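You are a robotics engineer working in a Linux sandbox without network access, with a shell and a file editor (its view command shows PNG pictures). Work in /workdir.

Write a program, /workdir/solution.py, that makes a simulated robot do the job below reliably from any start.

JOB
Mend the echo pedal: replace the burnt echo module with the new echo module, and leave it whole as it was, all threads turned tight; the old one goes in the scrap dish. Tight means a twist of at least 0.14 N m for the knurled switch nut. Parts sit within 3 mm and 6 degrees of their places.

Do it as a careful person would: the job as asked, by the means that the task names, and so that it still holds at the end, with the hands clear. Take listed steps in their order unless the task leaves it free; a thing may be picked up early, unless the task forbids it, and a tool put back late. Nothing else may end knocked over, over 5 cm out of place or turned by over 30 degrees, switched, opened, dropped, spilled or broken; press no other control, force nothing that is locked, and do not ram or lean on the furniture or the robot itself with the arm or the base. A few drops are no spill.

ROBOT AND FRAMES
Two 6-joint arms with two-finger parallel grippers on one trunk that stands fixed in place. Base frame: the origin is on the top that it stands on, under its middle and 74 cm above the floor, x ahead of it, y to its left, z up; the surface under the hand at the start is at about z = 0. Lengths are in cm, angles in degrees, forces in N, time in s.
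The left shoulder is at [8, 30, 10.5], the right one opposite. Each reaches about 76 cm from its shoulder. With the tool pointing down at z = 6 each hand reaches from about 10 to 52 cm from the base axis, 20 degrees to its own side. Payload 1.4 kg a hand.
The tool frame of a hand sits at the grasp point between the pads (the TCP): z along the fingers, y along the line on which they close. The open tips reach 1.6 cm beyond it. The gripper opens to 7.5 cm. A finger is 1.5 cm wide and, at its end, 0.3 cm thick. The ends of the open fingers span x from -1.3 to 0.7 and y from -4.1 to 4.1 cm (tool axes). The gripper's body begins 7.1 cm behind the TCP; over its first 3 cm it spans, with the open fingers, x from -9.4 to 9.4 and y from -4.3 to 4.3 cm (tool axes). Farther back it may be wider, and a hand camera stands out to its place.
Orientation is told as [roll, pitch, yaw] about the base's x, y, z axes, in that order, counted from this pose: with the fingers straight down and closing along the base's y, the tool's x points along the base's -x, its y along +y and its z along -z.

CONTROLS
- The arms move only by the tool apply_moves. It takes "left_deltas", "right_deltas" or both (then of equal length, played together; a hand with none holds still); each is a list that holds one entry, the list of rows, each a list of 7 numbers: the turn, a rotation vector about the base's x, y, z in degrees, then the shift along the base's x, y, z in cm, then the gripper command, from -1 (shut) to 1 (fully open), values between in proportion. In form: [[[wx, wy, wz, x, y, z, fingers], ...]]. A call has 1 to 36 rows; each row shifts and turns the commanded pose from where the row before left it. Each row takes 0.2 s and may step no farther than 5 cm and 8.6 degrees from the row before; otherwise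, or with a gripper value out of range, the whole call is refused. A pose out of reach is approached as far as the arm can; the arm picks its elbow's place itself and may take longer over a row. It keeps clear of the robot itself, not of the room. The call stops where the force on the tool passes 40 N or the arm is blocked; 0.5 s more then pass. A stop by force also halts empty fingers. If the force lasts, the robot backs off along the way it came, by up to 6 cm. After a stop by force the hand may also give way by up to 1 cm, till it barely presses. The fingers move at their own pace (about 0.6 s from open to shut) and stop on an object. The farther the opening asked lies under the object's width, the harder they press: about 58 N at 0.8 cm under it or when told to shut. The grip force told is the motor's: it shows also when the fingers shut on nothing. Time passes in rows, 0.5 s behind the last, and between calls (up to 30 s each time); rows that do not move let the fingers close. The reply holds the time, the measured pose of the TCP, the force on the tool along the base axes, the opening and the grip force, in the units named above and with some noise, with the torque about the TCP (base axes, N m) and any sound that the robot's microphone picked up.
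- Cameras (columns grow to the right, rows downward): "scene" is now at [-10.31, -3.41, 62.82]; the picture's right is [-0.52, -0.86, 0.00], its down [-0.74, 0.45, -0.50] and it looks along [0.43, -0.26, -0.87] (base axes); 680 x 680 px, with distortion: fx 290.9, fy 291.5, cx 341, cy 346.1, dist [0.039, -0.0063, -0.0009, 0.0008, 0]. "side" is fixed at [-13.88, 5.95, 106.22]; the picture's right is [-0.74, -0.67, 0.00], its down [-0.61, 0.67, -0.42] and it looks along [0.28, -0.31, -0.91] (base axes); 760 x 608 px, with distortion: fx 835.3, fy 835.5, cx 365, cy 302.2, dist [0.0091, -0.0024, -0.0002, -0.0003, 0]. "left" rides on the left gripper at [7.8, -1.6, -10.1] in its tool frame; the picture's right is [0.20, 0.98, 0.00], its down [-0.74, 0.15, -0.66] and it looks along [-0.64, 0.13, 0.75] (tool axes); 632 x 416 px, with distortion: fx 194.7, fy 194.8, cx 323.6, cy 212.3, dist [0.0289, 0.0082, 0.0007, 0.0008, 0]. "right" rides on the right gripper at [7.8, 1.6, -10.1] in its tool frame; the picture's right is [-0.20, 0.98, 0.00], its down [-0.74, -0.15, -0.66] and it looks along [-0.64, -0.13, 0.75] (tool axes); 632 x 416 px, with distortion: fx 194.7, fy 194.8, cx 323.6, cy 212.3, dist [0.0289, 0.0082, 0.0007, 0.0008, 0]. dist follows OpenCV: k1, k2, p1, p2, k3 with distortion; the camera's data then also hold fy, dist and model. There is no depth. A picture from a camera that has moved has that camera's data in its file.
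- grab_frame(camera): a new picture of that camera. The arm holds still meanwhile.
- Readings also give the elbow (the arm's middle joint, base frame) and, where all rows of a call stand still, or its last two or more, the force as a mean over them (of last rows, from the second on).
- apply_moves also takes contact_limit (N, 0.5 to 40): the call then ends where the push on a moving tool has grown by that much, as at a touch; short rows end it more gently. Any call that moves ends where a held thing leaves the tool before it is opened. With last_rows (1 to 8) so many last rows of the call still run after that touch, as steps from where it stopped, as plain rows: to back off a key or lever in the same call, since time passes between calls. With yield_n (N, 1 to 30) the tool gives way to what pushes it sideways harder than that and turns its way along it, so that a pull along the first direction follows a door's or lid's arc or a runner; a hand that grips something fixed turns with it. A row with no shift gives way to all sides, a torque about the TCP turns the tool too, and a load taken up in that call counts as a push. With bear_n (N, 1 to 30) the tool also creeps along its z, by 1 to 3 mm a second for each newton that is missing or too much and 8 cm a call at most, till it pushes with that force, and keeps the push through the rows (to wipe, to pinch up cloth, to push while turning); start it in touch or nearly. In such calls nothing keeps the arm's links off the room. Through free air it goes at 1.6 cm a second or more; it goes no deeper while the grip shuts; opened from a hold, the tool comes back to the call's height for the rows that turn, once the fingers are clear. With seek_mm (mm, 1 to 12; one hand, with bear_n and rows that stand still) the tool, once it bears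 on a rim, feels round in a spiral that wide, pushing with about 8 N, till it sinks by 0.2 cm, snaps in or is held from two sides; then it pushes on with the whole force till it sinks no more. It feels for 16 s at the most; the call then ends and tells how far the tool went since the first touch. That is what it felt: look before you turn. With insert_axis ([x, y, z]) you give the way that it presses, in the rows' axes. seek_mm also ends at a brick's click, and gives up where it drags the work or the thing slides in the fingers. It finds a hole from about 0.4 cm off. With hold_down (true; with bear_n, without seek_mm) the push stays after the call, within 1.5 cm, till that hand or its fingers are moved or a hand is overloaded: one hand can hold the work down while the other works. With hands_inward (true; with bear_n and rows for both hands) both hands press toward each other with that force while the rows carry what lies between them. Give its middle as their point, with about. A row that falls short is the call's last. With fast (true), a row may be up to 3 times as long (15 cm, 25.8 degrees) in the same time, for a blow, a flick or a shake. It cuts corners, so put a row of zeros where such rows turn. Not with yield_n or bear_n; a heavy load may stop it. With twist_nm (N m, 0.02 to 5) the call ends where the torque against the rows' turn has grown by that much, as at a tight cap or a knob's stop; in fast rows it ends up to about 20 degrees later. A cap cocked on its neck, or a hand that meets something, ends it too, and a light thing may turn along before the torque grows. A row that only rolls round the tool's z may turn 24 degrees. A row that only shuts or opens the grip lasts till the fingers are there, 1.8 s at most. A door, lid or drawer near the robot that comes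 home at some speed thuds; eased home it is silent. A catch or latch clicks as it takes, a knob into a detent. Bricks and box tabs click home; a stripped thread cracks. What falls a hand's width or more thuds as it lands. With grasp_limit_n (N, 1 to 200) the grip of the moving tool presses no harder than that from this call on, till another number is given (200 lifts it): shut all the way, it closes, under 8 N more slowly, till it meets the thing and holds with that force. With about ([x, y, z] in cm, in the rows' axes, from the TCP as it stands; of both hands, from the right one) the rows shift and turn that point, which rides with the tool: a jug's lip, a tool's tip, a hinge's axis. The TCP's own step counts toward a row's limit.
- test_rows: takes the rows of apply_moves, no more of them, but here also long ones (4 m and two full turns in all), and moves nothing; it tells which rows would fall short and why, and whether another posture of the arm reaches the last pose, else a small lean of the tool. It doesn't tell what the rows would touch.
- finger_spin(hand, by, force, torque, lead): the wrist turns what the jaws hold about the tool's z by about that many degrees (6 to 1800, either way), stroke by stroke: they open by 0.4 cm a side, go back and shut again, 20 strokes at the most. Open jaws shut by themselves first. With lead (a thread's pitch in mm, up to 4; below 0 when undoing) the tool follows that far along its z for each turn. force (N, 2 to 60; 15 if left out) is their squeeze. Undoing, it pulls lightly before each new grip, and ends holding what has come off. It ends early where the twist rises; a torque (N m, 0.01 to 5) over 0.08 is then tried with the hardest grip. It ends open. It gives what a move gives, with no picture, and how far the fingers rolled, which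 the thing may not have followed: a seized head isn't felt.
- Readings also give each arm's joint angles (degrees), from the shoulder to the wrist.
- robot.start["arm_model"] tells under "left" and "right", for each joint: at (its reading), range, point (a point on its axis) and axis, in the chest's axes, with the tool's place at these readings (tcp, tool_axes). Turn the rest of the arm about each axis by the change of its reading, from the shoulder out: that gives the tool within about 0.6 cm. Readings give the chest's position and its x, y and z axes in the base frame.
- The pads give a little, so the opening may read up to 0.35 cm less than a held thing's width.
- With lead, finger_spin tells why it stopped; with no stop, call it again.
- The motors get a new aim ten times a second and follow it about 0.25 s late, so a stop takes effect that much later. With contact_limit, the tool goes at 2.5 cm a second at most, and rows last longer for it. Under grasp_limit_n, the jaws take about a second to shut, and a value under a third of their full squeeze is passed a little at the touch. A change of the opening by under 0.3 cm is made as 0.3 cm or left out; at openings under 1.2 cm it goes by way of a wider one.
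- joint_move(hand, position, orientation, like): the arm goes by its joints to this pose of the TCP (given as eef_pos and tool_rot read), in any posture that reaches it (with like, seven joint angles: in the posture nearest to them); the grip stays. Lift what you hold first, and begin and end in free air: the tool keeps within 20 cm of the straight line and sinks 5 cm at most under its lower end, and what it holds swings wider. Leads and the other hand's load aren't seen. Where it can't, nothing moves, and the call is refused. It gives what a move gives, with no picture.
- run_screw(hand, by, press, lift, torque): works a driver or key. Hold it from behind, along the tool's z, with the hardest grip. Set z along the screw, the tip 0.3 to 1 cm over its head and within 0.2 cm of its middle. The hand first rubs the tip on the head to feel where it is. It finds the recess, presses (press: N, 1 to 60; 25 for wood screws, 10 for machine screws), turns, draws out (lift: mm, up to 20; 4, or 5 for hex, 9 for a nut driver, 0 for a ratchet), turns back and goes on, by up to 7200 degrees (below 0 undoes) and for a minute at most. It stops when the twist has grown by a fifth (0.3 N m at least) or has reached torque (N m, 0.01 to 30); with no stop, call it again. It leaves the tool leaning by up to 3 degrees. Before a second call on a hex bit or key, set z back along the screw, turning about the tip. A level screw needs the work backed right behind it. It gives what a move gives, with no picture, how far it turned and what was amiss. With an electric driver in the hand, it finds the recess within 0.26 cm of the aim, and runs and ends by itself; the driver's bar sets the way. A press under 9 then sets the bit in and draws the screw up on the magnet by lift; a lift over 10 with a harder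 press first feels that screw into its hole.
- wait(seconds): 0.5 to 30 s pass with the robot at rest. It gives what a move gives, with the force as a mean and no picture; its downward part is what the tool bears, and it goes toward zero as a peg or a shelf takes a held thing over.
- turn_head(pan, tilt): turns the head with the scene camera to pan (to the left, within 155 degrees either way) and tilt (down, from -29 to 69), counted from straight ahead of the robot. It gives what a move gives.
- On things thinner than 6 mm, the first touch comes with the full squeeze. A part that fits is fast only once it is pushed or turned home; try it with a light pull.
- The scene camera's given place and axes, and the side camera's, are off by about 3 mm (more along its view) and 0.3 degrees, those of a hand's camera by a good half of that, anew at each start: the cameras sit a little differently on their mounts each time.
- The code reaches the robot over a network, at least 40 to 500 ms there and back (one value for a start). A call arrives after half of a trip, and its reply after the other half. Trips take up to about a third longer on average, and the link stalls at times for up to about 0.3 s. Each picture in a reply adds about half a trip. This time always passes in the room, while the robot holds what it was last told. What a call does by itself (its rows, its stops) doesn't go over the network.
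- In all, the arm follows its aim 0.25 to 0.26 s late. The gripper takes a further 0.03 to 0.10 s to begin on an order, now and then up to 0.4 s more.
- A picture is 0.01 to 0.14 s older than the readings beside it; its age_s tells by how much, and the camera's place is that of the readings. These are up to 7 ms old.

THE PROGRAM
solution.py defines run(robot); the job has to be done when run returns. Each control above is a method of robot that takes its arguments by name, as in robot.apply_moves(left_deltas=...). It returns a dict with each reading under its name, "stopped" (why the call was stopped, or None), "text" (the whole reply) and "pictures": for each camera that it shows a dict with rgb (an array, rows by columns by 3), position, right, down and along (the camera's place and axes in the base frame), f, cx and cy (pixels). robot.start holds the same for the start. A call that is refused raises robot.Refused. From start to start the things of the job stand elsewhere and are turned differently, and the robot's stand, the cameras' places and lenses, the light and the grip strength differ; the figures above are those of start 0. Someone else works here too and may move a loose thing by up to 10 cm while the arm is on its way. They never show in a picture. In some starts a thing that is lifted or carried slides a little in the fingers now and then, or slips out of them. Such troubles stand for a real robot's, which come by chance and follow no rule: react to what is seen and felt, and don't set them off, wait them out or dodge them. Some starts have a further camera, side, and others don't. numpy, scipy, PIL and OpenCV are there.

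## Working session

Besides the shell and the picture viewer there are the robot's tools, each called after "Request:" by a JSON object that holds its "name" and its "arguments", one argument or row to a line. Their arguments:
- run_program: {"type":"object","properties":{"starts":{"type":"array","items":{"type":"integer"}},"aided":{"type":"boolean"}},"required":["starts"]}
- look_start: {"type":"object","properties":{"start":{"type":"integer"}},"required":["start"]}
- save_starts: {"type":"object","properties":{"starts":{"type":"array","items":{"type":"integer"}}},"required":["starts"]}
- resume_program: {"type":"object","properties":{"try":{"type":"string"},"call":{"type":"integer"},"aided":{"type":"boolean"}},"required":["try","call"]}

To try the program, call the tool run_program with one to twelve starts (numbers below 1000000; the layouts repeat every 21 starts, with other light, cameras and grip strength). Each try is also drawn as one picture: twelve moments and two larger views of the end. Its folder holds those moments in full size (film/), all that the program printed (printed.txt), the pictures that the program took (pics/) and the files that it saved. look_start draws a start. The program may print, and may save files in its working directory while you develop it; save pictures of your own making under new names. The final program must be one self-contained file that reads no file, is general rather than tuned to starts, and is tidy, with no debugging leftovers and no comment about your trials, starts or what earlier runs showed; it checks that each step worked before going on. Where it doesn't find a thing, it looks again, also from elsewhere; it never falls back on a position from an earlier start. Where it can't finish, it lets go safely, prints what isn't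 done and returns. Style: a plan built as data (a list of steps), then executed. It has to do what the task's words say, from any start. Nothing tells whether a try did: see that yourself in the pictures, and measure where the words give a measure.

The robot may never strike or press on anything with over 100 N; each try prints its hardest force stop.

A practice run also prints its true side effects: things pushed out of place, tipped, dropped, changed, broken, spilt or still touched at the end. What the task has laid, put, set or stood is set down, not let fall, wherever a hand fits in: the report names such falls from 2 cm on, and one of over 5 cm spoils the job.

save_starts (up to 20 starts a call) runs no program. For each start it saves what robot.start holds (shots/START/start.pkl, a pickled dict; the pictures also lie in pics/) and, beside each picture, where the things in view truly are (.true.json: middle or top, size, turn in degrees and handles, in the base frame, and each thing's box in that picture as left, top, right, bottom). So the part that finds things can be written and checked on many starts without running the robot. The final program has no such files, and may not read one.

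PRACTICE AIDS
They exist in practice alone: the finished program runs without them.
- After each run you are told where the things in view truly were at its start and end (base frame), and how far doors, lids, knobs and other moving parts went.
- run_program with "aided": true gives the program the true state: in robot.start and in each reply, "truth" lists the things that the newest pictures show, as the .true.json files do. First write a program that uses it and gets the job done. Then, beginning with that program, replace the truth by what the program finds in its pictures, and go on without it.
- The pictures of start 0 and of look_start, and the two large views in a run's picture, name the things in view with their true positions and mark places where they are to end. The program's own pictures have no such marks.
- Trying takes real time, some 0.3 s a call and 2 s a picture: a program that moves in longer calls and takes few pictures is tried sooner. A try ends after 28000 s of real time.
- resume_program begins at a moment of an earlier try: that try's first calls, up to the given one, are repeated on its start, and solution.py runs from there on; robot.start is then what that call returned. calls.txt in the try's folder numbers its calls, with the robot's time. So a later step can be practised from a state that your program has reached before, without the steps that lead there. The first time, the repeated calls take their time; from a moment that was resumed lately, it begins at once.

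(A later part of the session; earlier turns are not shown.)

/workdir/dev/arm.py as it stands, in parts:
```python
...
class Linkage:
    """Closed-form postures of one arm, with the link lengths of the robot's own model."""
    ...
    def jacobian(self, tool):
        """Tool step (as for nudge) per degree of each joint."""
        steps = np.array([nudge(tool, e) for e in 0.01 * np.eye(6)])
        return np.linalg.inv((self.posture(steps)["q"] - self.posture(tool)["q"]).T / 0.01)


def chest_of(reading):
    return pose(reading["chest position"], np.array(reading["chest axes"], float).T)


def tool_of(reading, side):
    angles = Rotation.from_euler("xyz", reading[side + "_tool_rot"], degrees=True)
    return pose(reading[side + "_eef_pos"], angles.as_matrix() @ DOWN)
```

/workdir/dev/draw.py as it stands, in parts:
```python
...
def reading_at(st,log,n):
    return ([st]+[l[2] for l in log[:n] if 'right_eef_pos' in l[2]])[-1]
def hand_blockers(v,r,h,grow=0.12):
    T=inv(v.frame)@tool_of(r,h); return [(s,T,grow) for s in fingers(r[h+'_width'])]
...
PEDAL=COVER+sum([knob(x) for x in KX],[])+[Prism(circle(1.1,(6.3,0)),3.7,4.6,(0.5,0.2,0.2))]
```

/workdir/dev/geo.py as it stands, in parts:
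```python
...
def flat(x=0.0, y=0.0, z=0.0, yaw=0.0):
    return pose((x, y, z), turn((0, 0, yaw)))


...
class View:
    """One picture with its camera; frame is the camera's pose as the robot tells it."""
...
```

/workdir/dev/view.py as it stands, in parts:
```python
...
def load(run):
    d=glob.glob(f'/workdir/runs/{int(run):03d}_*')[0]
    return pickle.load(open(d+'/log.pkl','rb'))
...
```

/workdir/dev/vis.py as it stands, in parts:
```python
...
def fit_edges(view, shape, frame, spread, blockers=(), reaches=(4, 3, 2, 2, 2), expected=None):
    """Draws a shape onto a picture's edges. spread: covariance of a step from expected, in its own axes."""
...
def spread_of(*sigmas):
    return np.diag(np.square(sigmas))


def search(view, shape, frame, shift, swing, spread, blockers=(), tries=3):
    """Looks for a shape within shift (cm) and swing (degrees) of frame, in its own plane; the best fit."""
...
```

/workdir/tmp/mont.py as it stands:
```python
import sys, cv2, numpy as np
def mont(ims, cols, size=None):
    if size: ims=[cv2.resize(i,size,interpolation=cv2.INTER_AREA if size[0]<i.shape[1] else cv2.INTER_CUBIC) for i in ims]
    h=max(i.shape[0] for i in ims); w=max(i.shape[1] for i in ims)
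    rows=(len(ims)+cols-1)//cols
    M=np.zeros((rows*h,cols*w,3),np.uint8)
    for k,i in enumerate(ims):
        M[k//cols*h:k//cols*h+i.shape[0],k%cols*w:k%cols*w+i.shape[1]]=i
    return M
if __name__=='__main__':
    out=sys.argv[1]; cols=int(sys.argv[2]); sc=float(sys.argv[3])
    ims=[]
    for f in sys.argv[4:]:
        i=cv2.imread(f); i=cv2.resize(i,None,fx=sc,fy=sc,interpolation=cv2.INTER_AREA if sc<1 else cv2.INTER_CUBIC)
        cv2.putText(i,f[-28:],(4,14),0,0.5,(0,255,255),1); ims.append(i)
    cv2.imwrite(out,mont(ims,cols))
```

```bash
cd /workdir; cat dev/vis.py dev/draw.py dev/view.py
```

```text
from arm import *

# ---------------------------------------------------------------- shapes and their edges in a picture


def rounded(length, width, radius=0.0, at=(0.0, 0.0)):
    """Outline of a rectangle with round corners, counter-clockwise."""
    points = []
    for k, corner in enumerate([(1, 1), (-1, 1), (-1, -1), (1, -1)]):
        angles = np.radians(90 * k + np.linspace(0, 90, 4 if radius else 1))
        middle = np.array(corner) * [length / 2 - radius, width / 2 - radius]
        points += list(middle + radius * np.c_[np.cos(angles), np.sin(angles)])
    return np.array(points) + at


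def circle(radius, at=(0.0, 0.0)):
    angles = np.linspace(0, 2 * np.pi, 32 if radius > 0.5 else 16, endpoint=False)
    return radius * np.c_[np.cos(angles), np.sin(angles)] + at


def lifted(outline, z):
    return np.c_[outline, np.full(len(outline), float(z))]


def stitches(starts, ends, pitch):
    """Evenly spread points on line segments, with their directions and the segment of each."""
    lengths = norm(ends - starts, 1)
    counts = np.maximum(np.round(lengths / pitch), 1).astype(int)
    owner = np.repeat(np.arange(len(starts)), counts)
    share = (np.concatenate([np.arange(c) for c in counts]) + 0.5) / counts[owner]
    return starts[owner] + share[:, None] * (ends - starts)[owner], unit(ends - starts)[owner], owner


class Solid:
    """A convex body that hides what lies behind it."""

    def __init__(self, corners):
        self.corners = np.asarray(corners, float)
        self.planes = np.unique(ConvexHull(self.corners).equations.round(6), axis=0)

    def hides(self, eye, points, grow=0.0):
        normals, offsets = self.planes[:, :3], self.planes[:, 3] - grow
        start = normals @ eye + offsets
        slope = (points - eye) @ normals.T
        cut = -start / np.where(np.abs(slope) < 1e-9, 1e-9, slope)
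        enter = np.where(slope < 0, cut, 0.0).max(1)
        return enter < np.minimum(np.where(slope >= 0, cut, 1.0).min(1), 1.0)


class Prism(Solid):
    """An upright convex prism; weights tell how far its top, foot and side edges are trusted."""

    def __init__(self, outline, foot, top, weights=(1.0, 0.5, 1.0), pitch=0.18):
        super().__init__(np.vstack([lifted(outline, foot), lifted(outline, top)]))
        self.outline, self.foot, self.top, self.weights = outline, foot, top, weights
        self.outward = unit(np.roll(outline, -1, 0) - outline)[:, ::-1] * [1, -1]
        self.rim, self.way, self.face = stitches(lifted(outline, 0), lifted(np.roll(outline, -1, 0), 0), pitch)
        self.heights = stitches(foot * UP[None], top * UP[None], pitch)[0]

    def edges(self, eye):
        front = dot(eye[:2] - self.outline, self.outward) > 0
        upper, lower = front[self.face] | (eye[2] > self.top), front[self.face] | (eye[2] < self.foot)
        yield self.rim[upper] + self.top * UP, self.way[upper], self.weights[0]
        yield self.rim[lower] + self.foot * UP, self.way[lower], self.weights[1]
        for corner in self.outline[front != np.roll(front, 1)]:
            yield self.heights + [*corner, 0], np.tile(UP, (len(self.heights), 1)), self.weights[2]


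class Mark:
    """A printed outline or a hole in a level face."""

    def __init__(self, outline, z, weight=1.0, pitch=0.18):
        self.points, self.way, _ = stitches(lifted(outline, z), lifted(np.roll(outline, -1, 0), z), pitch)
        self.z, self.weight = z, weight

    def edges(self, eye):
        seen = np.full(len(self.points), eye[2] > self.z)
        yield self.points[seen], self.way[seen], self.weight


def visible_edges(shape, frame, blockers=()):
    """Points, directions and weights of the edges that a camera sees of a shape at frame (camera axes)."""
    eye = inv(frame)[:3, 3]
    found = [(p, d, np.full(len(p), w)) for piece in shape for p, d, w in piece.edges(eye) if w]
    points, ways, weights = (np.concatenate(column) for column in zip(*found))
    seen = carry(frame, points)[:, 2] > 1.0
    for piece in shape:
        if isinstance(piece, Solid):
            seen &= ~piece.hides(eye, points + 0.05 * unit(eye - points), -0.01)
    for solid, place, grow in blockers:
        seen &= ~solid.hides(inv(place)[:3, 3], carry(inv(place) @ frame, points), grow)
    return points[seen], ways[seen], weights[seen]


def normals_in(view, points, ways):
    pixels = view.project(points)
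    return pixels, unit(view.project(points + 0.01 * ways) - pixels)[..., ::-1] * [1, -1]


def edge_scores(view, edges, frames, blur=1.0):
    """How well the edges lie on the picture's own, from 0 to 1, at each of the frames."""
    points, ways, weights = edges
    scores = []
    for batch in np.array_split(frames, 1 + len(frames) * len(points) // 300000):
        turns = batch[:, :3, :3].transpose(0, 2, 1)
        pixels, across = normals_in(view, points @ turns + batch[:, None, :3, 3], ways @ turns)
        xx, xy, yy = np.moveaxis(view.sample(pixels, view.slopes(blur)), -1, 0)
        mine = np.maximum(xx * across[..., 0] ** 2 + 2 * xy * across[..., 0] * across[..., 1]
                          + yy * across[..., 1] ** 2, 0)
        strength = np.maximum(np.sqrt(mine) - np.sqrt(np.maximum(xx + yy - mine, 0)), 0) * np.hypot(blur, 1)
        scores.append((strength / (strength + 0.03) * view.inside(pixels)) @ weights / weights.sum())
    return np.concatenate(scores)


def edge_offsets(view, pixels, across, reach):
    """Distance (px) to the nearest clear edge along each normal, and how clear it is."""
    steps = np.arange(-reach - 1, reach + 1.01, 0.5)
    profile = view.sample(pixels[:, None] + across[:, None] * steps[:, None], view.smooth(0.6))
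    slope, steps = norm(profile[:, 2:] - profile[:, :-2], 2), steps[1:-1]
    peak = (slope[:, 1:-1] >= slope[:, :-2]) & (slope[:, 1:-1] >= slope[:, 2:])
    liking = np.sqrt(slope) * np.exp(-0.5 * (steps / (0.55 * reach)) ** 2)
    best, rows = np.argmax(liking[:, 1:-1] * peak, 1) + 1, np.arange(len(pixels))
    a, b, c = (slope[rows, best + k] for k in (-1, 0, 1))
    offsets = steps[best] + 0.5 * np.clip(0.5 * (a - c) / np.minimum(a - 2 * b + c, -1e-6), -1, 1)
    return offsets, np.clip((b - 0.015) / 0.04, 0, 1) * peak.any(1)


class Fit:
    """A shape's frame in a camera's axes; match is the share of its edges found, seen their number."""

    def __init__(self, frame, match=0.0, seen=0.0, information=None):
        self.frame, self.match, self.seen, self.information = frame, match, seen, information


def fit_edges(view, shape, frame, spread, blockers=(), reaches=(4, 3, 2, 2, 2), expected=None):
    """Draws a shape onto a picture's edges. spread: covariance of a step from expected, in its own axes."""
    expected = frame if expected is None else expected
    firmness = np.linalg.inv(spread)
    for reach in reaches:
        points, ways, weights = visible_edges(shape, frame, blockers)
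        pixels, across = normals_in(view, carry(frame, points), ways @ frame[:3, :3].T)
        keep = view.inside(pixels, 4)
        if keep.sum() < 8:
            return Fit(frame)
        points, weights, pixels, across = points[keep], weights[keep], pixels[keep], across[keep]
        offsets, clear = edge_offsets(view, pixels, across, reach)
        moves = np.stack([dot(view.project(carry(frame @ nudge(np.eye(4), e), points)) - pixels, across)
                          for e in 1e-3 * np.eye(6)], 1) / 1e-3
        drift, step = gap(inv(expected) @ frame, np.eye(4)), np.zeros(6)
        for scale in reach * np.array([1.0, 0.6, 0.4, 0.3, 0.3, 0.3]):
            trust = weights * clear / (1 + ((offsets - moves @ step) / scale) ** 2) ** 2 * (2.0 / reach) ** 2
            information = moves.T @ (moves * trust[:, None])
            step = np.linalg.solve(information + firmness, moves.T @ (trust * offsets) - firmness @ drift)
        frame = frame @ nudge(np.eye(4), step)
    found = (np.abs(offsets - moves @ step) < 0.7) * (clear > 0.2)
    return Fit(frame, float(found @ weights / weights.sum()), float(weights.sum()), information)


def spread_of(*sigmas):
    return np.diag(np.square(sigmas))


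def search(view, shape, frame, shift, swing, spread, blockers=(), tries=3):
    """Looks for a shape within shift (cm) and swing (degrees) of frame, in its own plane; the best fit."""
    edges = visible_edges(shape, frame, blockers)
    if len(edges[0]) < 8:
        return Fit(frame)
    edges = [column[::1 + len(column) // 160] for column in edges]
    size = norm(edges[0][:, :2], 1).max()
    pixel = norm(frame[:3, 3]) / view.focal[0]
    pitch = max(1.5 * pixel, shift / 14)
    axis = np.arange(-np.ceil(shift / pitch), np.ceil(shift / pitch) + 0.5) * pitch
    yaws = np.linspace(-swing, swing, 1 + 2 * int(np.radians(swing) * size / pitch / 1.5))
    yaws = yaws if len(yaws) > 1 else np.zeros(1)
    grid = np.stack(np.meshgrid(yaws, axis, axis, indexing="ij"), -1).reshape(-1, 3)
    steps = np.repeat([flat(yaw=a) for a in yaws], len(axis) ** 2, 0)
    steps[:, :2, 3] = grid[:, 1:]
    blur = float(np.clip(np.round(0.7 * pitch / pixel), 1, 4))
    scores = edge_scores(view, edges, frame @ steps, blur)
    fits = []
    for _ in range(tries):
        best = int(np.argmax(scores))
        reaches = (2 + 2 * blur, 2 + blur, 3, 2, 2, 2)
        fits.append(fit_edges(view, shape, frame @ steps[best], spread, blockers, reaches))
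        apart = np.hypot(norm(grid[:, 1:] - grid[best, 1:], 1), np.radians(grid[:, 0] - grid[best, 0]) * size)
        scores = np.where(apart < 3 * pitch, -1, scores)
    return max(fits, key=lambda fit: fit.match * fit.seen)


def fingers(width):
    """The two fingers and the gripper's body, in the tool's axes."""
    section = [(0.45, 0, 1.6), (-0.6, 0, 1.6), (0.45, 0.3, 1.6), (-0.6, 0.3, 1.6),
               (0.6, 0, -5.6), (-6.5, 0, -5.6), (0.6, 2.6, -5.6), (-6.5, 1.0, -5.6)]
    pair = [Solid((np.array(section) + [0, width / 2, 0]) * [1, sign, 1]) for sign in (1, -1)]
    return pair + [Prism(rounded(10.2, width + 6, at=(-4.4, 0)), -20, -5.6)]
from vis import *
from view import *
np.set_printoptions(precision=2,suppress=True,linewidth=200)
def overlay(v,items,sc=4,pad=12,box=None,gamma=1):
    pts=[]
    for shape,T,bl in items:
        p,d,w=visible_edges(shape,T,bl); pts.append(v.project(carry(T,p)))
    al=np.vstack(pts); al=al[v.inside(al)]
    if box is None: x0,y0=np.maximum(al.min(0)-pad,0).astype(int); x1,y1=(al.max(0)+pad).astype(int)
    else: x0,y0,x1,y1=box
    im=cv2.resize(v.rgb[y0:y1,x0:x1,::-1],None,fx=sc,fy=sc,interpolation=cv2.INTER_CUBIC)
    if gamma!=1: im=(255*(im/255.)**gamma).astype(np.uint8)
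    for k,p in enumerate(pts):
        for u in p: cv2.circle(im,tuple((((u-[x0,y0]+0.5)*sc-0.5)*16).astype(int)),14,[(0,0,255),(255,0,255),(0,255,0),(255,255,0)][k%4],-1,cv2.LINE_AA,4)
    return im
def rect(v,T,x0,x1,y0,y1,z,res=40):
    xs,ys=np.meshgrid(np.arange(x0,x1,1/res),np.arange(y1,y0,-1/res))
    return cv2.remap(v.rgb,v.project(carry(T,np.stack([xs,ys,np.full_like(xs,z)],-1))).astype(np.float32),None,cv2.INTER_CUBIC)[...,::-1].copy()
def reading_at(st,log,n):
    return ([st]+[l[2] for l in log[:n] if 'right_eef_pos' in l[2]])[-1]
def hand_blockers(v,r,h,grow=0.12):
    T=inv(v.frame)@tool_of(r,h); return [(s,T,grow) for s in fingers(r[h+'_width'])]
KX=(-6.2,-3.0,0.2)
COVER=[Prism(rounded(16,5.8,0.4),0.6,3.7,(1,0.2,0.7),0.25)]
def knob(x): return [Prism(circle(0.85,(x,0)),3.8,5.4)]
PEDAL=COVER+sum([knob(x) for x in KX],[])+[Prism(circle(1.1,(6.3,0)),3.7,4.6,(0.5,0.2,0.2))]
import sys, pickle, cv2, numpy as np, glob
sys.path.insert(0,'/workdir/tmp')
from mont import mont
def load(run):
    d=glob.glob(f'/workdir/runs/{int(run):03d}_*')[0]
    return pickle.load(open(d+'/log.pkl','rb'))
def pics(run):
    st,log=load(run); out={}
    for i,l in enumerate(log):
        for c,p in l[2].get('pictures',{}).items(): p['cam']=c; out[i+1]=p
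    return out
if __name__=='__main__':
    # view.py run cols scale [crop x0,y0,x1,y1|-] n n n
    P=pics(sys.argv[1]); cols=int(sys.argv[2]); sc=float(sys.argv[3]); ims=[]
    for n in sys.argv[5:] or P:
        i=P[int(n)]['rgb'][...,::-1].copy()
        if sys.argv[4]!='-':
            x0,y0,x1,y1=map(int,sys.argv[4].split(',')); i=i[y0:y1,x0:x1]
        i=cv2.resize(i,None,fx=sc,fy=sc,interpolation=cv2.INTER_AREA if sc<1 else cv2.INTER_CUBIC)
        cv2.putText(i,str(n),(4,14),0,0.5,(0,255,255),1); ims.append(i)
    cv2.imwrite('/workdir/tmp/v.png',mont(ims,cols))
```

```bash
cd /workdir; cat dev/ex.py dev/ex2.py solution.py; cat tmp/mont.py
```

```text
import numpy as np, pickle, sys
from kin import *
class Ex:
    def __init__(s,robot):
        s.r=robot; s.last=robot.start; s.log=[]; s.grip={'left':1,'right':1}
        s.cmd={h:s.pose(h) for h in ('left','right')}
    def pose(s,h): return np.array(s.last[h+'_eef_pos']),rpy(s.last[h+'_tool_rot'])
    def call(s,name,**k):
        r=getattr(s.r,name)(**k)
        if 'left_eef_pos' in r: s.last=r
        s.log.append((name,k,r,{h:(c[0].copy(),c[1].copy()) for h,c in s.cmd.items()}))
        return r
    def show(s,h,tag=''):
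        r=s.last; p,R=s.pose(h)
        print(len(s.log),tag,'t',r['t'],h,r[h+'_eef_pos'],r[h+'_tool_rot'],'cmd-p',np.round(s.cmd[h][0]-p,2),np.round(lg(s.cmd[h][1]@R.T),1),'F',r.get(h+'_mean force',r[h+'_force']),'M',r[h+'_moment'],'w',r[h+'_width'],r[h+'_finger_force'],'q',[r[h+'_joint angles'][i] for i in J],r['stopped'] or '')
        ex=[l for l in r['text'].split('\n') if not l.startswith(('t:','left_','right_','chest','head','right joints','left joints'))]
        if ex: print('     ',ex)
    def rel(s,h,d=(0,0,0),w=(0,0,0),g=None,n=None,still=0,step=2.5,**k):
        d=np.array(d,float); w=np.array(w,float)
        if g is not None: s.grip[h]=g
        n=n or int(max(1,np.ceil(np.linalg.norm(d)/step),np.ceil(np.linalg.norm(w)/7)))
        rows=[[*map(float,w/n),*map(float,d/n),s.grip[h]]]*n+[[0,0,0,0,0,0,s.grip[h]]]*still
        s.cmd[h]=(s.cmd[h][0]+d,rv(w)@s.cmd[h][1])
        return s.call('apply_moves',**{h+'_deltas':[rows]},**k)
    def go(s,h,p,R=None,**k):
        c=s.cmd[h]
        return s.rel(h,np.array(p)-c[0],lg((c[1] if R is None else R)@c[1].T),**k)
    def pic(s,c):
        r=s.call('grab_frame',camera=c); print(len(s.log),'pic',c); return r['pictures'][c]
    def save(s): pickle.dump((s.r.start,s.log),open('log.pkl','wb'))
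    def thing(s,name,r=None):
        return [t for t in (r or s.log[-1][2] if s.log else s.r.start)['truth'] if t['name']==name]
from ex import *
import kin
from fit0 import *
np.set_printoptions(precision=2,suppress=True,linewidth=200)
_p,_t=rrect(16,5.8,0.4); CP=np.c_[_p,np.full(len(_p),3.7)]; CD=np.c_[_t,np.zeros(len(_p))]
def tool(x,y,z,yaw,pitch=0): return pose((x,y,z),turn((0,0,yaw))@turn((0,pitch,0))@DOWN)
class Ex2(Ex):
    def __init__(s,robot):
        super().__init__(robot); s.ped={}
        for h in s.grip: s.grip[h]=float(np.clip(s.last[h+'_width']/3.75-1,-1,1))
    def T(s,h): return pose(*s.pose(h))
    def truth(s,name):
        for l in [l[2] for l in s.log[::-1]]+[s.r.start]:
            t=[t for t in l.get('truth',[]) if t['name']==name]
            if t: return t
    def W(s):
        t=s.truth('echo pedal base')[0]; return flat(*t['centre'][:2],0,t['yaw'])
    def see(s,h):
        v=View(s.pic(h)); T,m,f=fit(v,inv(v.frame)@s.ped.get(h,s.W()),CP,CD)
        s.ped[h]=v.frame@T; L=inv(s.ped[h])@s.T(h)
        print('   fit',round(m,2),round(f,2),'tcp in pedal',L[:3,3],kin.torpy(L[:3,:3]))
    def to(s,h,G,tol=0.04,it=4,**k):
        s.go(h,G[:3,3],G[:3,:3],**k)
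        for i in range(it):
            e=gap(G,s.T(h))
            if norm(e[:3])<tol: break
            s.rel(h,e[:3]*0.8,e[3:]*0.6)
        s.show(h,'to')
    def at(s,h,L,**k): s.to(h,s.ped.get(h,s.W())@L,**k)
    def tr(s):
        print('   TRUTH',[(t['name'][-6:],t['centre'],t['yaw'],t['tilt']) for t in s.log[-1][2]['truth'] if any(k in t['name'] for k in('echo pedal b','echo pedal c','module','nut','knob'))])
def G(w): return w/3.75-1
import sys; sys.path.insert(0,'/workdir/dev')
from ex2 import *
from arm import Linkage, chest_of
def run(robot):
    e=Ex2(robot); rng=np.random.default_rng(1)
    try:
        W=e.W()
        e.rel('right',(-10,0,2)); e.rel('left',(-12,0,2))
        home={h:e.T(h) for h in ('left','right')}
        for h in ('left','right'):
            K=Linkage(robot.start['arm_model'][h],chest_of(robot.start)); n=0
            while n<14:
                p=W[:3,3]+[rng.uniform(-6,2),rng.uniform(-9,9),rng.uniform(9.5,15)]
                az=np.degrees(np.arctan2(*(p-K.base)[1::-1]))
                T=tool(*p,az+rng.uniform(-75,75),rng.choice([0,0,-15,-30]))
                P=K.posture(T); cam=carry(T,[7.8,0,-10])
                if P['spare']<2 or np.any(P['q']<K.range[:,0]+4) or np.any(P['q']>K.range[:,1]-4) or P['cross'][0]>28 or norm(cam[:2])<9 or cam[0]>30 or cam[2]<10: continue
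                e.to(h,T,it=0,g=1)
                if n%2: e.rel(h,g=0.88)
                e.pic(h); n+=1
            e.to(h,home[h],it=0)
    finally: e.save()
import sys, cv2, numpy as np
def mont(ims, cols, size=None):
    if size: ims=[cv2.resize(i,size,interpolation=cv2.INTER_AREA if size[0]<i.shape[1] else cv2.INTER_CUBIC) for i in ims]
    h=max(i.shape[0] for i in ims); w=max(i.shape[1] for i in ims)
    rows=(len(ims)+cols-1)//cols
    M=np.zeros((rows*h,cols*w,3),np.uint8)
    for k,i in enumerate(ims):
        M[k//cols*h:k//cols*h+i.shape[0],k%cols*w:k%cols*w+i.shape[1]]=i
    return M
if __name__=='__main__':
    out=sys.argv[1]; cols=int(sys.argv[2]); sc=float(sys.argv[3])
    ims=[]
    for f in sys.argv[4:]:
        i=cv2.imread(f); i=cv2.resize(i,None,fx=sc,fy=sc,interpolation=cv2.INTER_AREA if sc<1 else cv2.INTER_CUBIC)
        cv2.putText(i,f[-28:],(4,14),0,0.5,(0,255,255),1); ims.append(i)
    cv2.imwrite(out,mont(ims,cols))
```

View /workdir/start0/pics/000_scene.png

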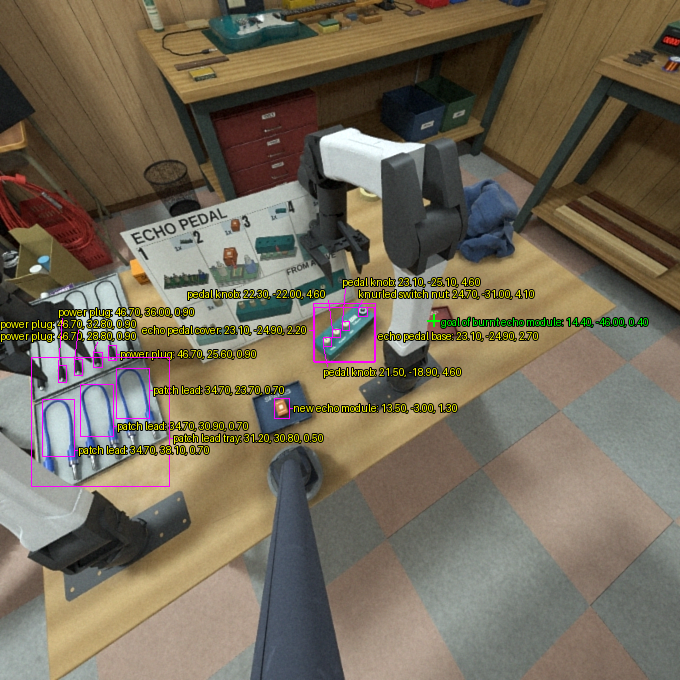

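View /workdir/start0/pics/000_side.png

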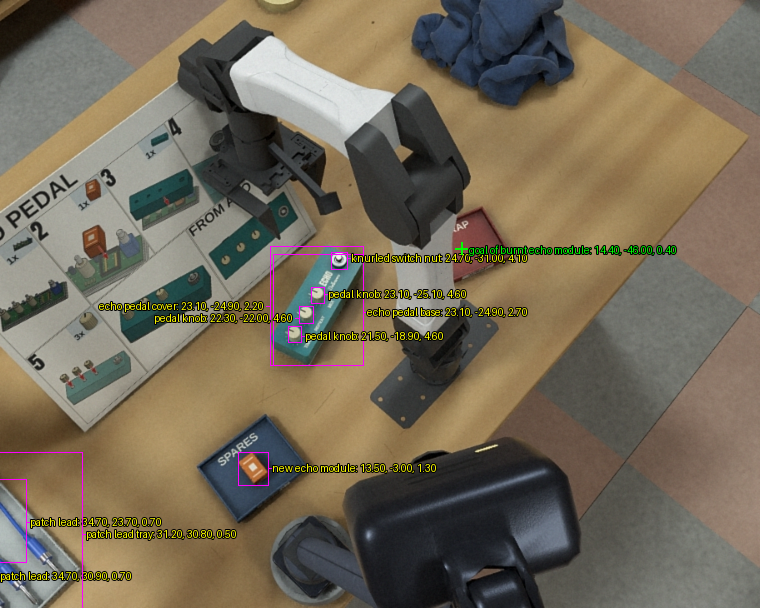

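```bash
cd /workdir; python3 - <<'E'
import sys; sys.path.insert(0,'dev')
import pickle,json
st,log=pickle.load(open('runs/008_start8/log.pkl','rb'))
for t in st['truth']: print(t)
print(st['arm_model']['left'])
print({k:v for k,v in log[3][2].items() if k not in('truth','text','pictures')})
print([ (l[0]) for l in log][:10])
E
```

```text
{'name': 'echo pedal base', 'centre': [24.3, -7.7, 2.7], 'size': [16.0, 5.8, 5.3], 'yaw': -77.0, 'tilt': 0, 'foot_top_z': [0.0, 5.3]}
{'name': 'echo pedal cover', 'centre': [24.3, -7.6, 2.2], 'size': [16.0, 5.8, 3.1], 'yaw': -77.0, 'tilt': 0, 'foot_top_z': [0.6, 3.7]}
{'name': 'new echo module', 'centre': [14.2, 10.8, 1.3], 'size': [2.2, 3.4, 1.8], 'yaw': -95.0, 'tilt': 0, 'foot_top_z': [0.4, 2.2]}
{'name': 'knurled switch nut', 'centre': [25.8, -13.8, 4.1], 'size': [2.2, 2.2, 0.9], 'yaw': -77.0, 'tilt': 0, 'foot_top_z': [3.7, 4.6]}
{'name': 'pedal knob', 'centre': [22.9, -1.6, 4.6], 'size': [1.7, 1.7, 1.6], 'yaw': -77.0, 'tilt': 0, 'foot_top_z': [3.8, 5.4]}
{'name': 'pedal knob', 'centre': [23.6, -4.7, 4.6], 'size': [1.7, 1.7, 1.6], 'yaw': -77.0, 'tilt': 0, 'foot_top_z': [3.8, 5.4]}
{'name': 'pedal knob', 'centre': [24.4, -7.8, 4.6], 'size': [1.7, 1.7, 1.6], 'yaw': -77.0, 'tilt': 0, 'foot_top_z': [3.8, 5.4]}
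{'name': 'scrap dish', 'top': [22.5, -40.2, 0.4], 'size': [10.2, 8.2], 'yaw': -106.0}
{'name': 'patch lead', 'centre': [34.7, 33.7, 0.7], 'corners': [[39.9, 32.6, 0.6], [39.9, 35.3, 0.6], [28.3, 35.6, 1.0], [28.3, 31.6, 1.0]], 'top_z': 1.0}
{'name': 'power plug', 'centre': [46.7, 31.6, 0.9], 'size': [1.1, 1.1, 4.6], 'yaw': -90.0, 'tilt': 91, 'foot_top_z': [0.4, 1.5]}
{'name': 'power plug', 'centre': [46.7, 35.6, 0.9], 'size': [1.1, 1.1, 4.6], 'yaw': -90.0, 'tilt': 91, 'foot_top_z': [0.3, 1.5]}
{'name': 'power plug', 'centre': [46.7, 38.8, 0.9], 'size': [1.1, 1.1, 4.6], 'yaw': -90.0, 'tilt': 91, 'foot_top_z': [0.4, 1.5]}
{'name': 'patch lead', 'centre': [34.7, 40.9, 0.7], 'corners': [[39.9, 39.8, 0.6], [39.9, 42.5, 0.6], [28.3, 42.8, 1.0], [28.3, 38.8, 1.0]], 'top_z': 1.0}
{'name': 'patch plug', 'centre': [24.8, 31.6, 1.1], 'size': [1.3, 1.3, 7.4], 'yaw': -90.0, 'tilt': 90, 'foot_top_z': [0.4, 1.7]}
{'name': 'patch lead tray', 'centre': [31.2, 40.8, 0.5], 'size': [22.4, 21.5, 1.0], 'yaw': -90.0, 'tilt': 0, 'foot_top_z': [0.0, 1.0]}
{'name': 'power plug', 'centre': [46.7, 42.8, 0.9], 'size': [1.1, 1.1, 4.6], 'yaw': -90.0, 'tilt': 91, 'foot_top_z': [0.3, 1.5]}
{'at': [0.39, 25.74, 0.01, 77.74, 77.76, 89.64, 0.49], 'range': [[-148.0, 173.0], [-88.0, 118.0], [0.0, 0.0], [2.0, 175.0], [-88.0, 88.0], [2.0, 178.0], [-118.0, 118.0]], 'point': [[6.0, 30.0, -4.09], [8.0, 29.98, 0.0], [8.0, 29.98, 0.0], [19.47, 29.91, 23.78], [44.69, 29.73, 23.91], [48.48, 29.71, 16.42], [44.45, 29.72, 12.98]], 'axis': [[0.0, 0.0, -1.0], [0.0068, 1.0, 0.0], [0.0, 0.0, 0.0], [0.0068, 1.0, 0.0], [0.0068, 1.0, 0.0], [0.9997, -0.0068, -0.0216], [0.0217, 0.0061, 0.9997]], 'slides': [False, False, False, False, False, False, False], 'tcp': [39.77, 29.63, -0.02], 'tool_axes': [[-0.9998, -0.0018, 0.0217], [-0.0019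, 1.0, -0.0061], [-0.0217, -0.0061, -0.9997]]}
{'stopped': None, 'taken': ''}
['apply_moves', 'apply_moves', 'apply_moves', 'grab_frame', 'apply_moves', 'apply_moves', 'grab_frame', 'apply_moves', 'grab_frame', 'apply_moves']
```

```bash
cd /workdir; cat > dev/cal1.py <<'E'
from draw import *
import glob
from scipy.optimize import least_squares
out={}
for d in sorted(glob.glob('/workdir/runs/008_*')):
    st,log=pickle.load(open(d+'/log.pkl','rb'))
    t=[t for t in st['truth'] if t['name']=='echo pedal cover'][0]; W=flat(*t['centre'][:2],0,t['yaw'])
    for h in ('left','right'):
        rows=[]; ped=W
        for i,l in enumerate(log):
            if l[0]=='grab_frame' and l[1]['camera']==h:
                v=View(l[2]['pictures'][h]); r=reading_at(st,log,i)
                bl=hand_blockers(v,r,h)
                f=search(v,PEDAL,inv(v.frame)@ped,2.5,8,spread_of(1,1,1,4,4,4),bl)
                f=fit_edges(v,PEDAL,f.frame,spread_of(3,3,3,20,20,20),bl)
                if f.match>0.7 and f.seen>150:
                    rows.append((v.frame,tool_of(r,h),f,np.array(r[h+'_joint angles']),l[3][h]))
                print(d[-7:],h,i,round(f.match,2),int(f.seen),gap(v.frame@f.frame,W),np.sqrt(np.diag(np.linalg.inv(f.information)))*0.3 if f.information is not None else None) if d.endswith('12') else 0
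        out[d,h]=(st['arm_model'][h],chest_of(st),W,rows); print(d,h,len(rows))
pickle.dump(out,open('/workdir/tmp/cal.pkl','wb'))
E
cd dev; python3 cal1.py
```

```text
start12 left 3 0.8 312 [-0.44 -1.42  0.47 -2.12 -0.54 -0.62] [0.   0.01 0.01 0.08 0.07 0.05]
start12 left 6 0.91 317 [-0.64 -1.44  0.32 -2.95 -0.09 -0.91] [0.01 0.01 0.01 0.12 0.12 0.1 ]
start12 left 8 0.72 377 [-0.8  -1.54  0.67 -2.6   0.09 -0.99] [0.   0.01 0.01 0.06 0.05 0.05]
start12 left 11 0.86 382 [-0.3  -1.48  0.43 -2.3  -0.51 -0.2 ] [0.   0.01 0.01 0.07 0.07 0.04]
start12 left 13 0.87 384 [-0.73 -1.48  0.4  -2.91 -0.42 -0.85] [0.01 0.01 0.01 0.11 0.06 0.03]
start12 left 16 0.77 371 [-0.3  -1.67  0.55 -2.09 -1.06  0.47] [0.01 0.01 0.01 0.08 0.07 0.09]
start12 left 18 0.75 377 [-0.74 -1.58  0.56 -2.3   0.02 -0.56] [0.   0.01 0.   0.05 0.04 0.04]
start12 left 21 0.9 387 [-0.48 -1.46  0.49 -3.16 -0.52 -0.82] [0.01 0.01 0.01 0.1  0.06 0.05]
start12 left 23 0.8 309 [-0.32 -1.53  0.54 -3.02 -0.17 -1.  ] [0.01 0.02 0.01 0.12 0.08 0.09]
start12 left 26 0.87 397 [-0.4  -1.65  0.47 -2.63 -0.57 -0.64] [0.01 0.01 0.01 0.09 0.08 0.06]
start12 left 28 0.87 346 [-0.65 -1.52  0.41 -2.17 -0.46 -0.38] [0.   0.01 0.01 0.1  0.09 0.08]
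start12 left 31 0.82 354 [-0.48 -1.5   0.55 -2.92 -0.56 -0.56] [0.   0.01 0.01 0.07 0.05 0.04]
start12 left 33 0.86 343 [-0.28 -1.41  0.37 -2.32 -0.33 -0.21] [0.01 0.01 0.01 0.11 0.1  0.07]
start12 left 36 0.79 312 [-0.84 -1.44  0.42 -3.03 -0.34 -0.86] [0.01 0.01 0.01 0.1  0.08 0.04]
/workdir/runs/008_start12 left 14
start12 right 39 0.79 290 [-0.13  0.9  -0.01  1.84 -0.57 -2.43] [0.01 0.01 0.01 0.08 0.07 0.04]
start12 right 42 0.89 354 [-0.11  1.01 -0.02  1.39 -2.03 -2.19] [0.   0.01 0.01 0.08 0.07 0.05]
start12 right 44 0.86 319 [ 0.95  0.8   0.29  1.01 -3.07 -2.16] [0.01 0.01 0.01 0.08 0.06 0.03]
start12 right 47 0.85 324 [-0.1   0.94  0.13  2.01 -1.28 -1.97] [0.   0.01 0.01 0.09 0.05 0.03]
start12 right 49 0.91 391 [ 0.25  0.56 -0.12  0.23 -2.31 -2.1 ] [0.   0.01 0.01 0.11 0.08 0.03]
start12 right 52 0.87 391 [ 0.71  0.41 -0.1   0.9  -1.98 -2.2 ] [0.01 0.01 0.02 0.15 0.12 0.05]
start12 right 54 0.86 393 [ 0.22  0.87  0.06  0.95 -2.27 -2.38] [0.01 0.01 0.01 0.11 0.06 0.03]
start12 right 57 0.91 394 [ 0.44  0.87  0.2   1.41 -1.82 -2.44] [0.01 0.01 0.01 0.13 0.09 0.04]
start12 right 59 0.87 336 [ 0.45  0.67  0.04  1.28 -2.15 -2.24] [0.01 0.01 0.01 0.11 0.09 0.05]
start12 right 62 0.92 258 [-0.22  0.92  0.01  1.92 -1.79 -1.94] [0.01 0.01 0.02 0.09 0.11 0.03]
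start12 right 64 0.87 302 [ 0.15  1.02  0.12  1.63 -2.25 -2.9 ] [0.01 0.01 0.01 0.1  0.08 0.05]
start12 right 67 0.89 366 [ 0.17  0.89  0.38  1.77 -0.65 -2.87] [0.01 0.01 0.01 0.12 0.06 0.03]
start12 right 69 0.92 373 [ 0.68  0.57  0.23  1.1  -1.63 -2.74] [0.02 0.01 0.01 0.16 0.08 0.04]
start12 right 72 0.72 252 [-0.09  1.07  0.09  2.46 -0.87 -2.84] [0.02 0.01 0.02 0.11 0.09 0.05]
/workdir/runs/008_start12 right 14
/workdir/runs/008_start27 left 14
/workdir/runs/008_start27 right 13
/workdir/runs/008_start36 left 14
/workdir/runs/008_start36 right 14
/workdir/runs/008_start8 left 14
/workdir/runs/008_start8 right 14
```

```bash
cd /workdir; cat > dev/cal2.py <<'E'
from draw import *
D=pickle.load(open('/workdir/tmp/cal.pkl','rb'))
def skew(v): return np.array([[0,-v[2],v[1]],[v[2],0,-v[0]],[-v[1],v[0],0]])
def shiftJ(J,a,b):  # step at a -> step at b
    return np.vstack([J[:3]-skew(b-a)@J[3:]*np.pi/180,J[3:]])
for (d,h),(m,ch,W,rows) in D.items():
    K=Linkage(m,ch); A=[];b=[];ex=[]
    for C,T,f,q,cmd in rows:
        Ct=W@inv(f.frame); Tt=Ct@inv(C)@T
        e=gap(Tt,T); J=K.jacobian(T)
        R=C[:3,:3]; M=shiftJ(np.kron(np.eye(2),R),C[:3,3],T[:3,3])
        Wp=shiftJ(np.eye(6),W[:3,3],T[:3,3])
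        A.append(np.hstack([J,M,Wp])); b.append(e); ex.append((J,T))
    A=np.array(A); b=np.array(b)
    w=1/np.array([.05,.05,.05,.2,.2,.2]); pr=1/np.r_[[2]*6,[.2]*3,[.2]*3,.03,.03,.03,.01,.01,.3]
    x=np.linalg.lstsq(np.vstack([(A*w[:,None]).reshape(-1,18),np.diag(pr)]),np.r_[(b*w).ravel(),np.zeros(18)],rcond=None)[0]
    r=b-A@x
    rq=np.array([np.linalg.solve(e[0],rr) for e,rr in zip(ex,r)])
    print(d[-7:],h,'dq',x[:6],'mount',x[6:12],'W',x[12:]); print('     raw sd',b.std(0),'res',r.std(0),'in joints',rq.std(0))
    if '-v' in sys.argv and d.endswith(sys.argv[-1]):
        for (C,T,f,q,cmd),a in zip(rows,rq): print('   ',q[[0,1,3,4,5,6]].round(0),a)
E
cd dev; python3 cal2.py -v 36
```

```text
start12 left dq [0.77 0.89 0.23 1.52 0.77 0.38] mount [ 0.16  0.41 -0.29  0.12 -0.27 -0.29] W [ 0.01 -0.02  0.02  0.   -0.    0.11]
     raw sd [0.2  0.15 0.23 0.37 0.28 0.39] res [0.12 0.08 0.08 0.25 0.36 0.39] in joints [0.36 0.31 0.55 0.51 0.56 0.56]
start12 right dq [-1.49  0.3   0.43  0.81  1.2  -2.42] mount [ 0.04  0.4  -0.14  0.68  0.25  0.18] W [ 0.05  0.02  0.   -0.   -0.    1.17]
     raw sd [0.09 0.19 0.14 0.55 0.68 0.32] res [0.07 0.11 0.08 0.38 0.37 0.19] in joints [0.5  0.38 0.31 0.21 0.53 0.31]
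start27 left dq [ 1.17  0.26  1.29 -0.35 -1.75 -1.97] mount [-0.02  0.21 -0.33 -0.11 -0.1  -0.12] W [-0.03  0.07 -0.    0.   -0.01 -0.45]
     raw sd [0.13 0.2  0.22 0.61 0.36 0.66] res [0.06 0.05 0.13 0.24 0.28 0.28] in joints [0.25 0.28 0.49 0.42 0.31 0.37]
start27 right dq [ 0.94 -0.26  0.75 -1.39 -0.61  4.3 ] mount [-0.13  0.22  0.17  0.25  0.05  0.15] W [-0.09 -0.16 -0.01  0.   -0.01 -0.47]
     raw sd [0.25 0.08 0.23 0.97 0.74 0.31] res [0.11 0.06 0.19 0.45 0.67 0.18] in joints [0.5  0.38 0.68 0.67 0.74 0.39]
start36 left dq [-1.84 -0.2   0.22 -2.26  1.64  2.23] mount [ 0.15  0.29 -0.14  0.85  0.14  0.11] W [-0.03  0.03  0.    0.   -0.    1.59]
     raw sd [0.14 0.24 0.15 0.33 1.03 0.45] res [0.11 0.06 0.15 0.33 0.5  0.29] in joints [0.37 0.32 0.55 0.56 0.54 0.17]
    [62. 24. 81. 75. 90. 61.] [ 0.16 -0.02 -0.27  0.17  0.03 -0.11]
    [ 73.  20.  89.  42.  82. -14.] [ 0.32 -0.4   1.15 -1.31 -0.33  0.2 ]
    [ 69.  33.  64.  73. 102.  50.] [ 0.15 -0.19  0.4  -0.31 -0.53 -0.03]
    [ 72.  36.  52.  82.  78. -52.] [-0.25  0.14  0.08 -0.14  0.5  -0.14]
    [ 73.  14.  94.  52. 112.  46.] [ 0.28 -0.19  0.17 -0.01 -0.51 -0.08]
    [ 76.  28.  78.  46. 102.  22.] [ 0.66 -0.16  0.28 -0.07 -1.1  -0.34]
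    [ 68.  22.  81.  66.  80. -42.] [-0.16 -0.33  0.13 -0.04  0.13  0.28]
    [65. 16. 90. 59. 89. -3.] [-0.37 -0.65  0.47 -0.32  0.45  0.11]
    [66. 23. 71. 72. 96. 24.] [-0.01 -0.74  1.07 -0.87  0.05  0.03]
    [69. 32. 67. 81. 90. 45.] [ 0.16 -0.37  0.43 -0.34 -0.08 -0.22]
    [ 70.  26.  76.  50.  80. -19.] [-0.3  -0.17  0.78 -0.89  0.36  0.1 ]
    [ 77.  34.  63.  74.  78. -54.] [-0.08  0.32  0.05 -0.09  0.28 -0.  ]
    [ 73.  13.  91.  63.  82. -30.] [-0.98  0.26 -0.85  0.95  1.23 -0.08]
    [67. 26. 75. 79. 90. 65.] [-0.07  0.29 -0.68  0.57 -0.05 -0.23]
start36 right dq [-1.32  1.44 -0.32  1.47 -0.38  2.59] mount [ 0.04  0.17 -0.67  0.08  0.23  0.22] W [ 0.07  0.04 -0.   -0.   -0.    0.92]
     raw sd [0.19 0.36 0.26 0.57 0.64 0.32] res [0.06 0.13 0.05 0.37 0.29 0.24] in joints [0.28 0.49 0.44 0.32 0.32 0.36]
    [53.  5. 99. 76. 90. 24.] [-0.04 -0.49  0.31 -0.27 -0.21  0.08]
    [ 45.  -6. 104.  81.  90. -32.] [-0.07  0.9  -0.8   0.26  0.42 -0.03]
    [ 60. -11. 115.  61.  94.  16.] [-0.06 -0.27  0.31 -0.16 -0.3   0.05]
    [ 63. -18. 114.  72.  98.  31.] [-0.28 -0.44  0.41 -0.02  0.11 -0.28]
    [ 58.  -4. 113.  71.  90. -52.] [-0.1  -0.54  0.39 -0.44  0.37 -0.33]
    [ 73.  11.  96.  73.  90. -46.] [-0.07 -0.19  0.19  0.07 -0.24  0.27]
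    [ 63. -16. 119.  50. 101.  21.] [-0.3  -0.29  0.19 -0.    0.54 -0.62]
    [ 63. -36. 133.  53.  92.   4.] [ 0.36 -0.15  0.29 -0.13 -0.38  0.15]
    [ 53. -28. 125.  69.  94.  15.] [ 0.4  -0.09  0.21 -0.13 -0.21  0.31]
    [ 58. -15. 117.  49.  81. -16.] [ 0.25  0.99 -0.98  0.87 -0.49  0.17]
    [ 57. -18. 122.  48.  80. -18.] [ 0.3   0.59 -0.49  0.39 -0.22 -0.08]
    [ 54. -30. 124.  71.  87. -11.] [ 0.54  0.36 -0.33  0.21 -0.47  0.96]
    [ 27.  -8. 113.  75.  90.  44.] [ 0.57 -0.32 -0.02 -0.28 -0.18  0.4 ]
    [ 33. -10. 119.  71.  90.  57.] [-0.04 -0.08 -0.06 -0.19 -0.    0.06]
_start8 left dq [ 1.29  1.32 -1.21  3.18  1.83  2.11] mount [-0.12  0.39 -0.28  0.81 -0.06  0.01] W [ 0.06 -0.08  0.01  0.    0.   -1.32]
     raw sd [0.18 0.11 0.25 0.33 0.91 0.28] res [0.1  0.09 0.11 0.32 0.49 0.19] in joints [0.33 0.41 0.7  0.57 0.57 0.28]
_start8 right dq [ 1.13 -0.32  0.74 -1.22 -0.15  2.15] mount [-0.06  0.38 -0.09  0.14 -0.08 -0.02] W [-0.1  -0.1  -0.   -0.   -0.01 -0.71]
     raw sd [0.13 0.11 0.18 0.6  0.48 0.38] res [0.09 0.07 0.15 0.31 0.38 0.32] in joints [0.44 0.37 0.49 0.43 0.49 0.62]
```

```bash
cd /workdir; python3 dev/view.py 8 2 1 - 4 9 40 50 >/dev/null; ls runs/008_start12 runs/007_start8; cat runs/007_start8/solution.py 2>/dev/null | head -50
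```

```text
runs/007_start8:
calls.txt
film
film.png
log.pkl
pics
printed.txt
solution.py

runs/008_start12:
calls.txt
film
film.png
log.pkl
pics
printed.txt
solution.py
import sys; sys.path.insert(0,'/workdir/dev')
from ex2 import *
def run(robot):
    e=Ex2(robot); h='right'; w='left'
    try:
        e.rel(h,(-6,0,0)); e.rel(w,(-12,0,2))
        e.at(h,tool(3,0,10,180,-20),g=G(2.5),it=0); e.see(h)
        e.show(h); e.rel(h,still=5); e.show(h,'still'); e.call('wait',seconds=3); e.show(h,'wait')
        e.rel(h,g=G(2.9)); e.show(h,'grip'); e.rel(h,g=G(2.5)); e.show(h,'grip'); e.rel(h,g=G(2.9)); e.show(h,'grip')
        e.at(h,tool(3.3,0,6,180,-42),it=1); e.see(h)
        e.at(h,tool(3.3,0,5.3,180,-42),it=2)
        for i in range(5):
            e.rel(h,(0,0,-0.5),still=2); e.show(h,'press')
        e.see(h); e.tr()
        e.at(w,tool(-8,0,11,0,-20),g=G(3.5),it=0); e.see(w)
        e.at(w,tool(-6.4,0,7.5,0,-20),it=1); e.see(w); e.pic('side')
        e.at(w,tool(-6.5,0,5.5,0,-20)); e.see(w)
        e.rel(w,g=-1,still=3); e.show(w); e.see(w)
        for i in range(10):
            e.rel(w,(0,0,0.4),still=2); e.show(w,'pull')
            if i%2: e.see(w); e.show(h); e.tr()
        e.pic('side')
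    finally: e.save()
```

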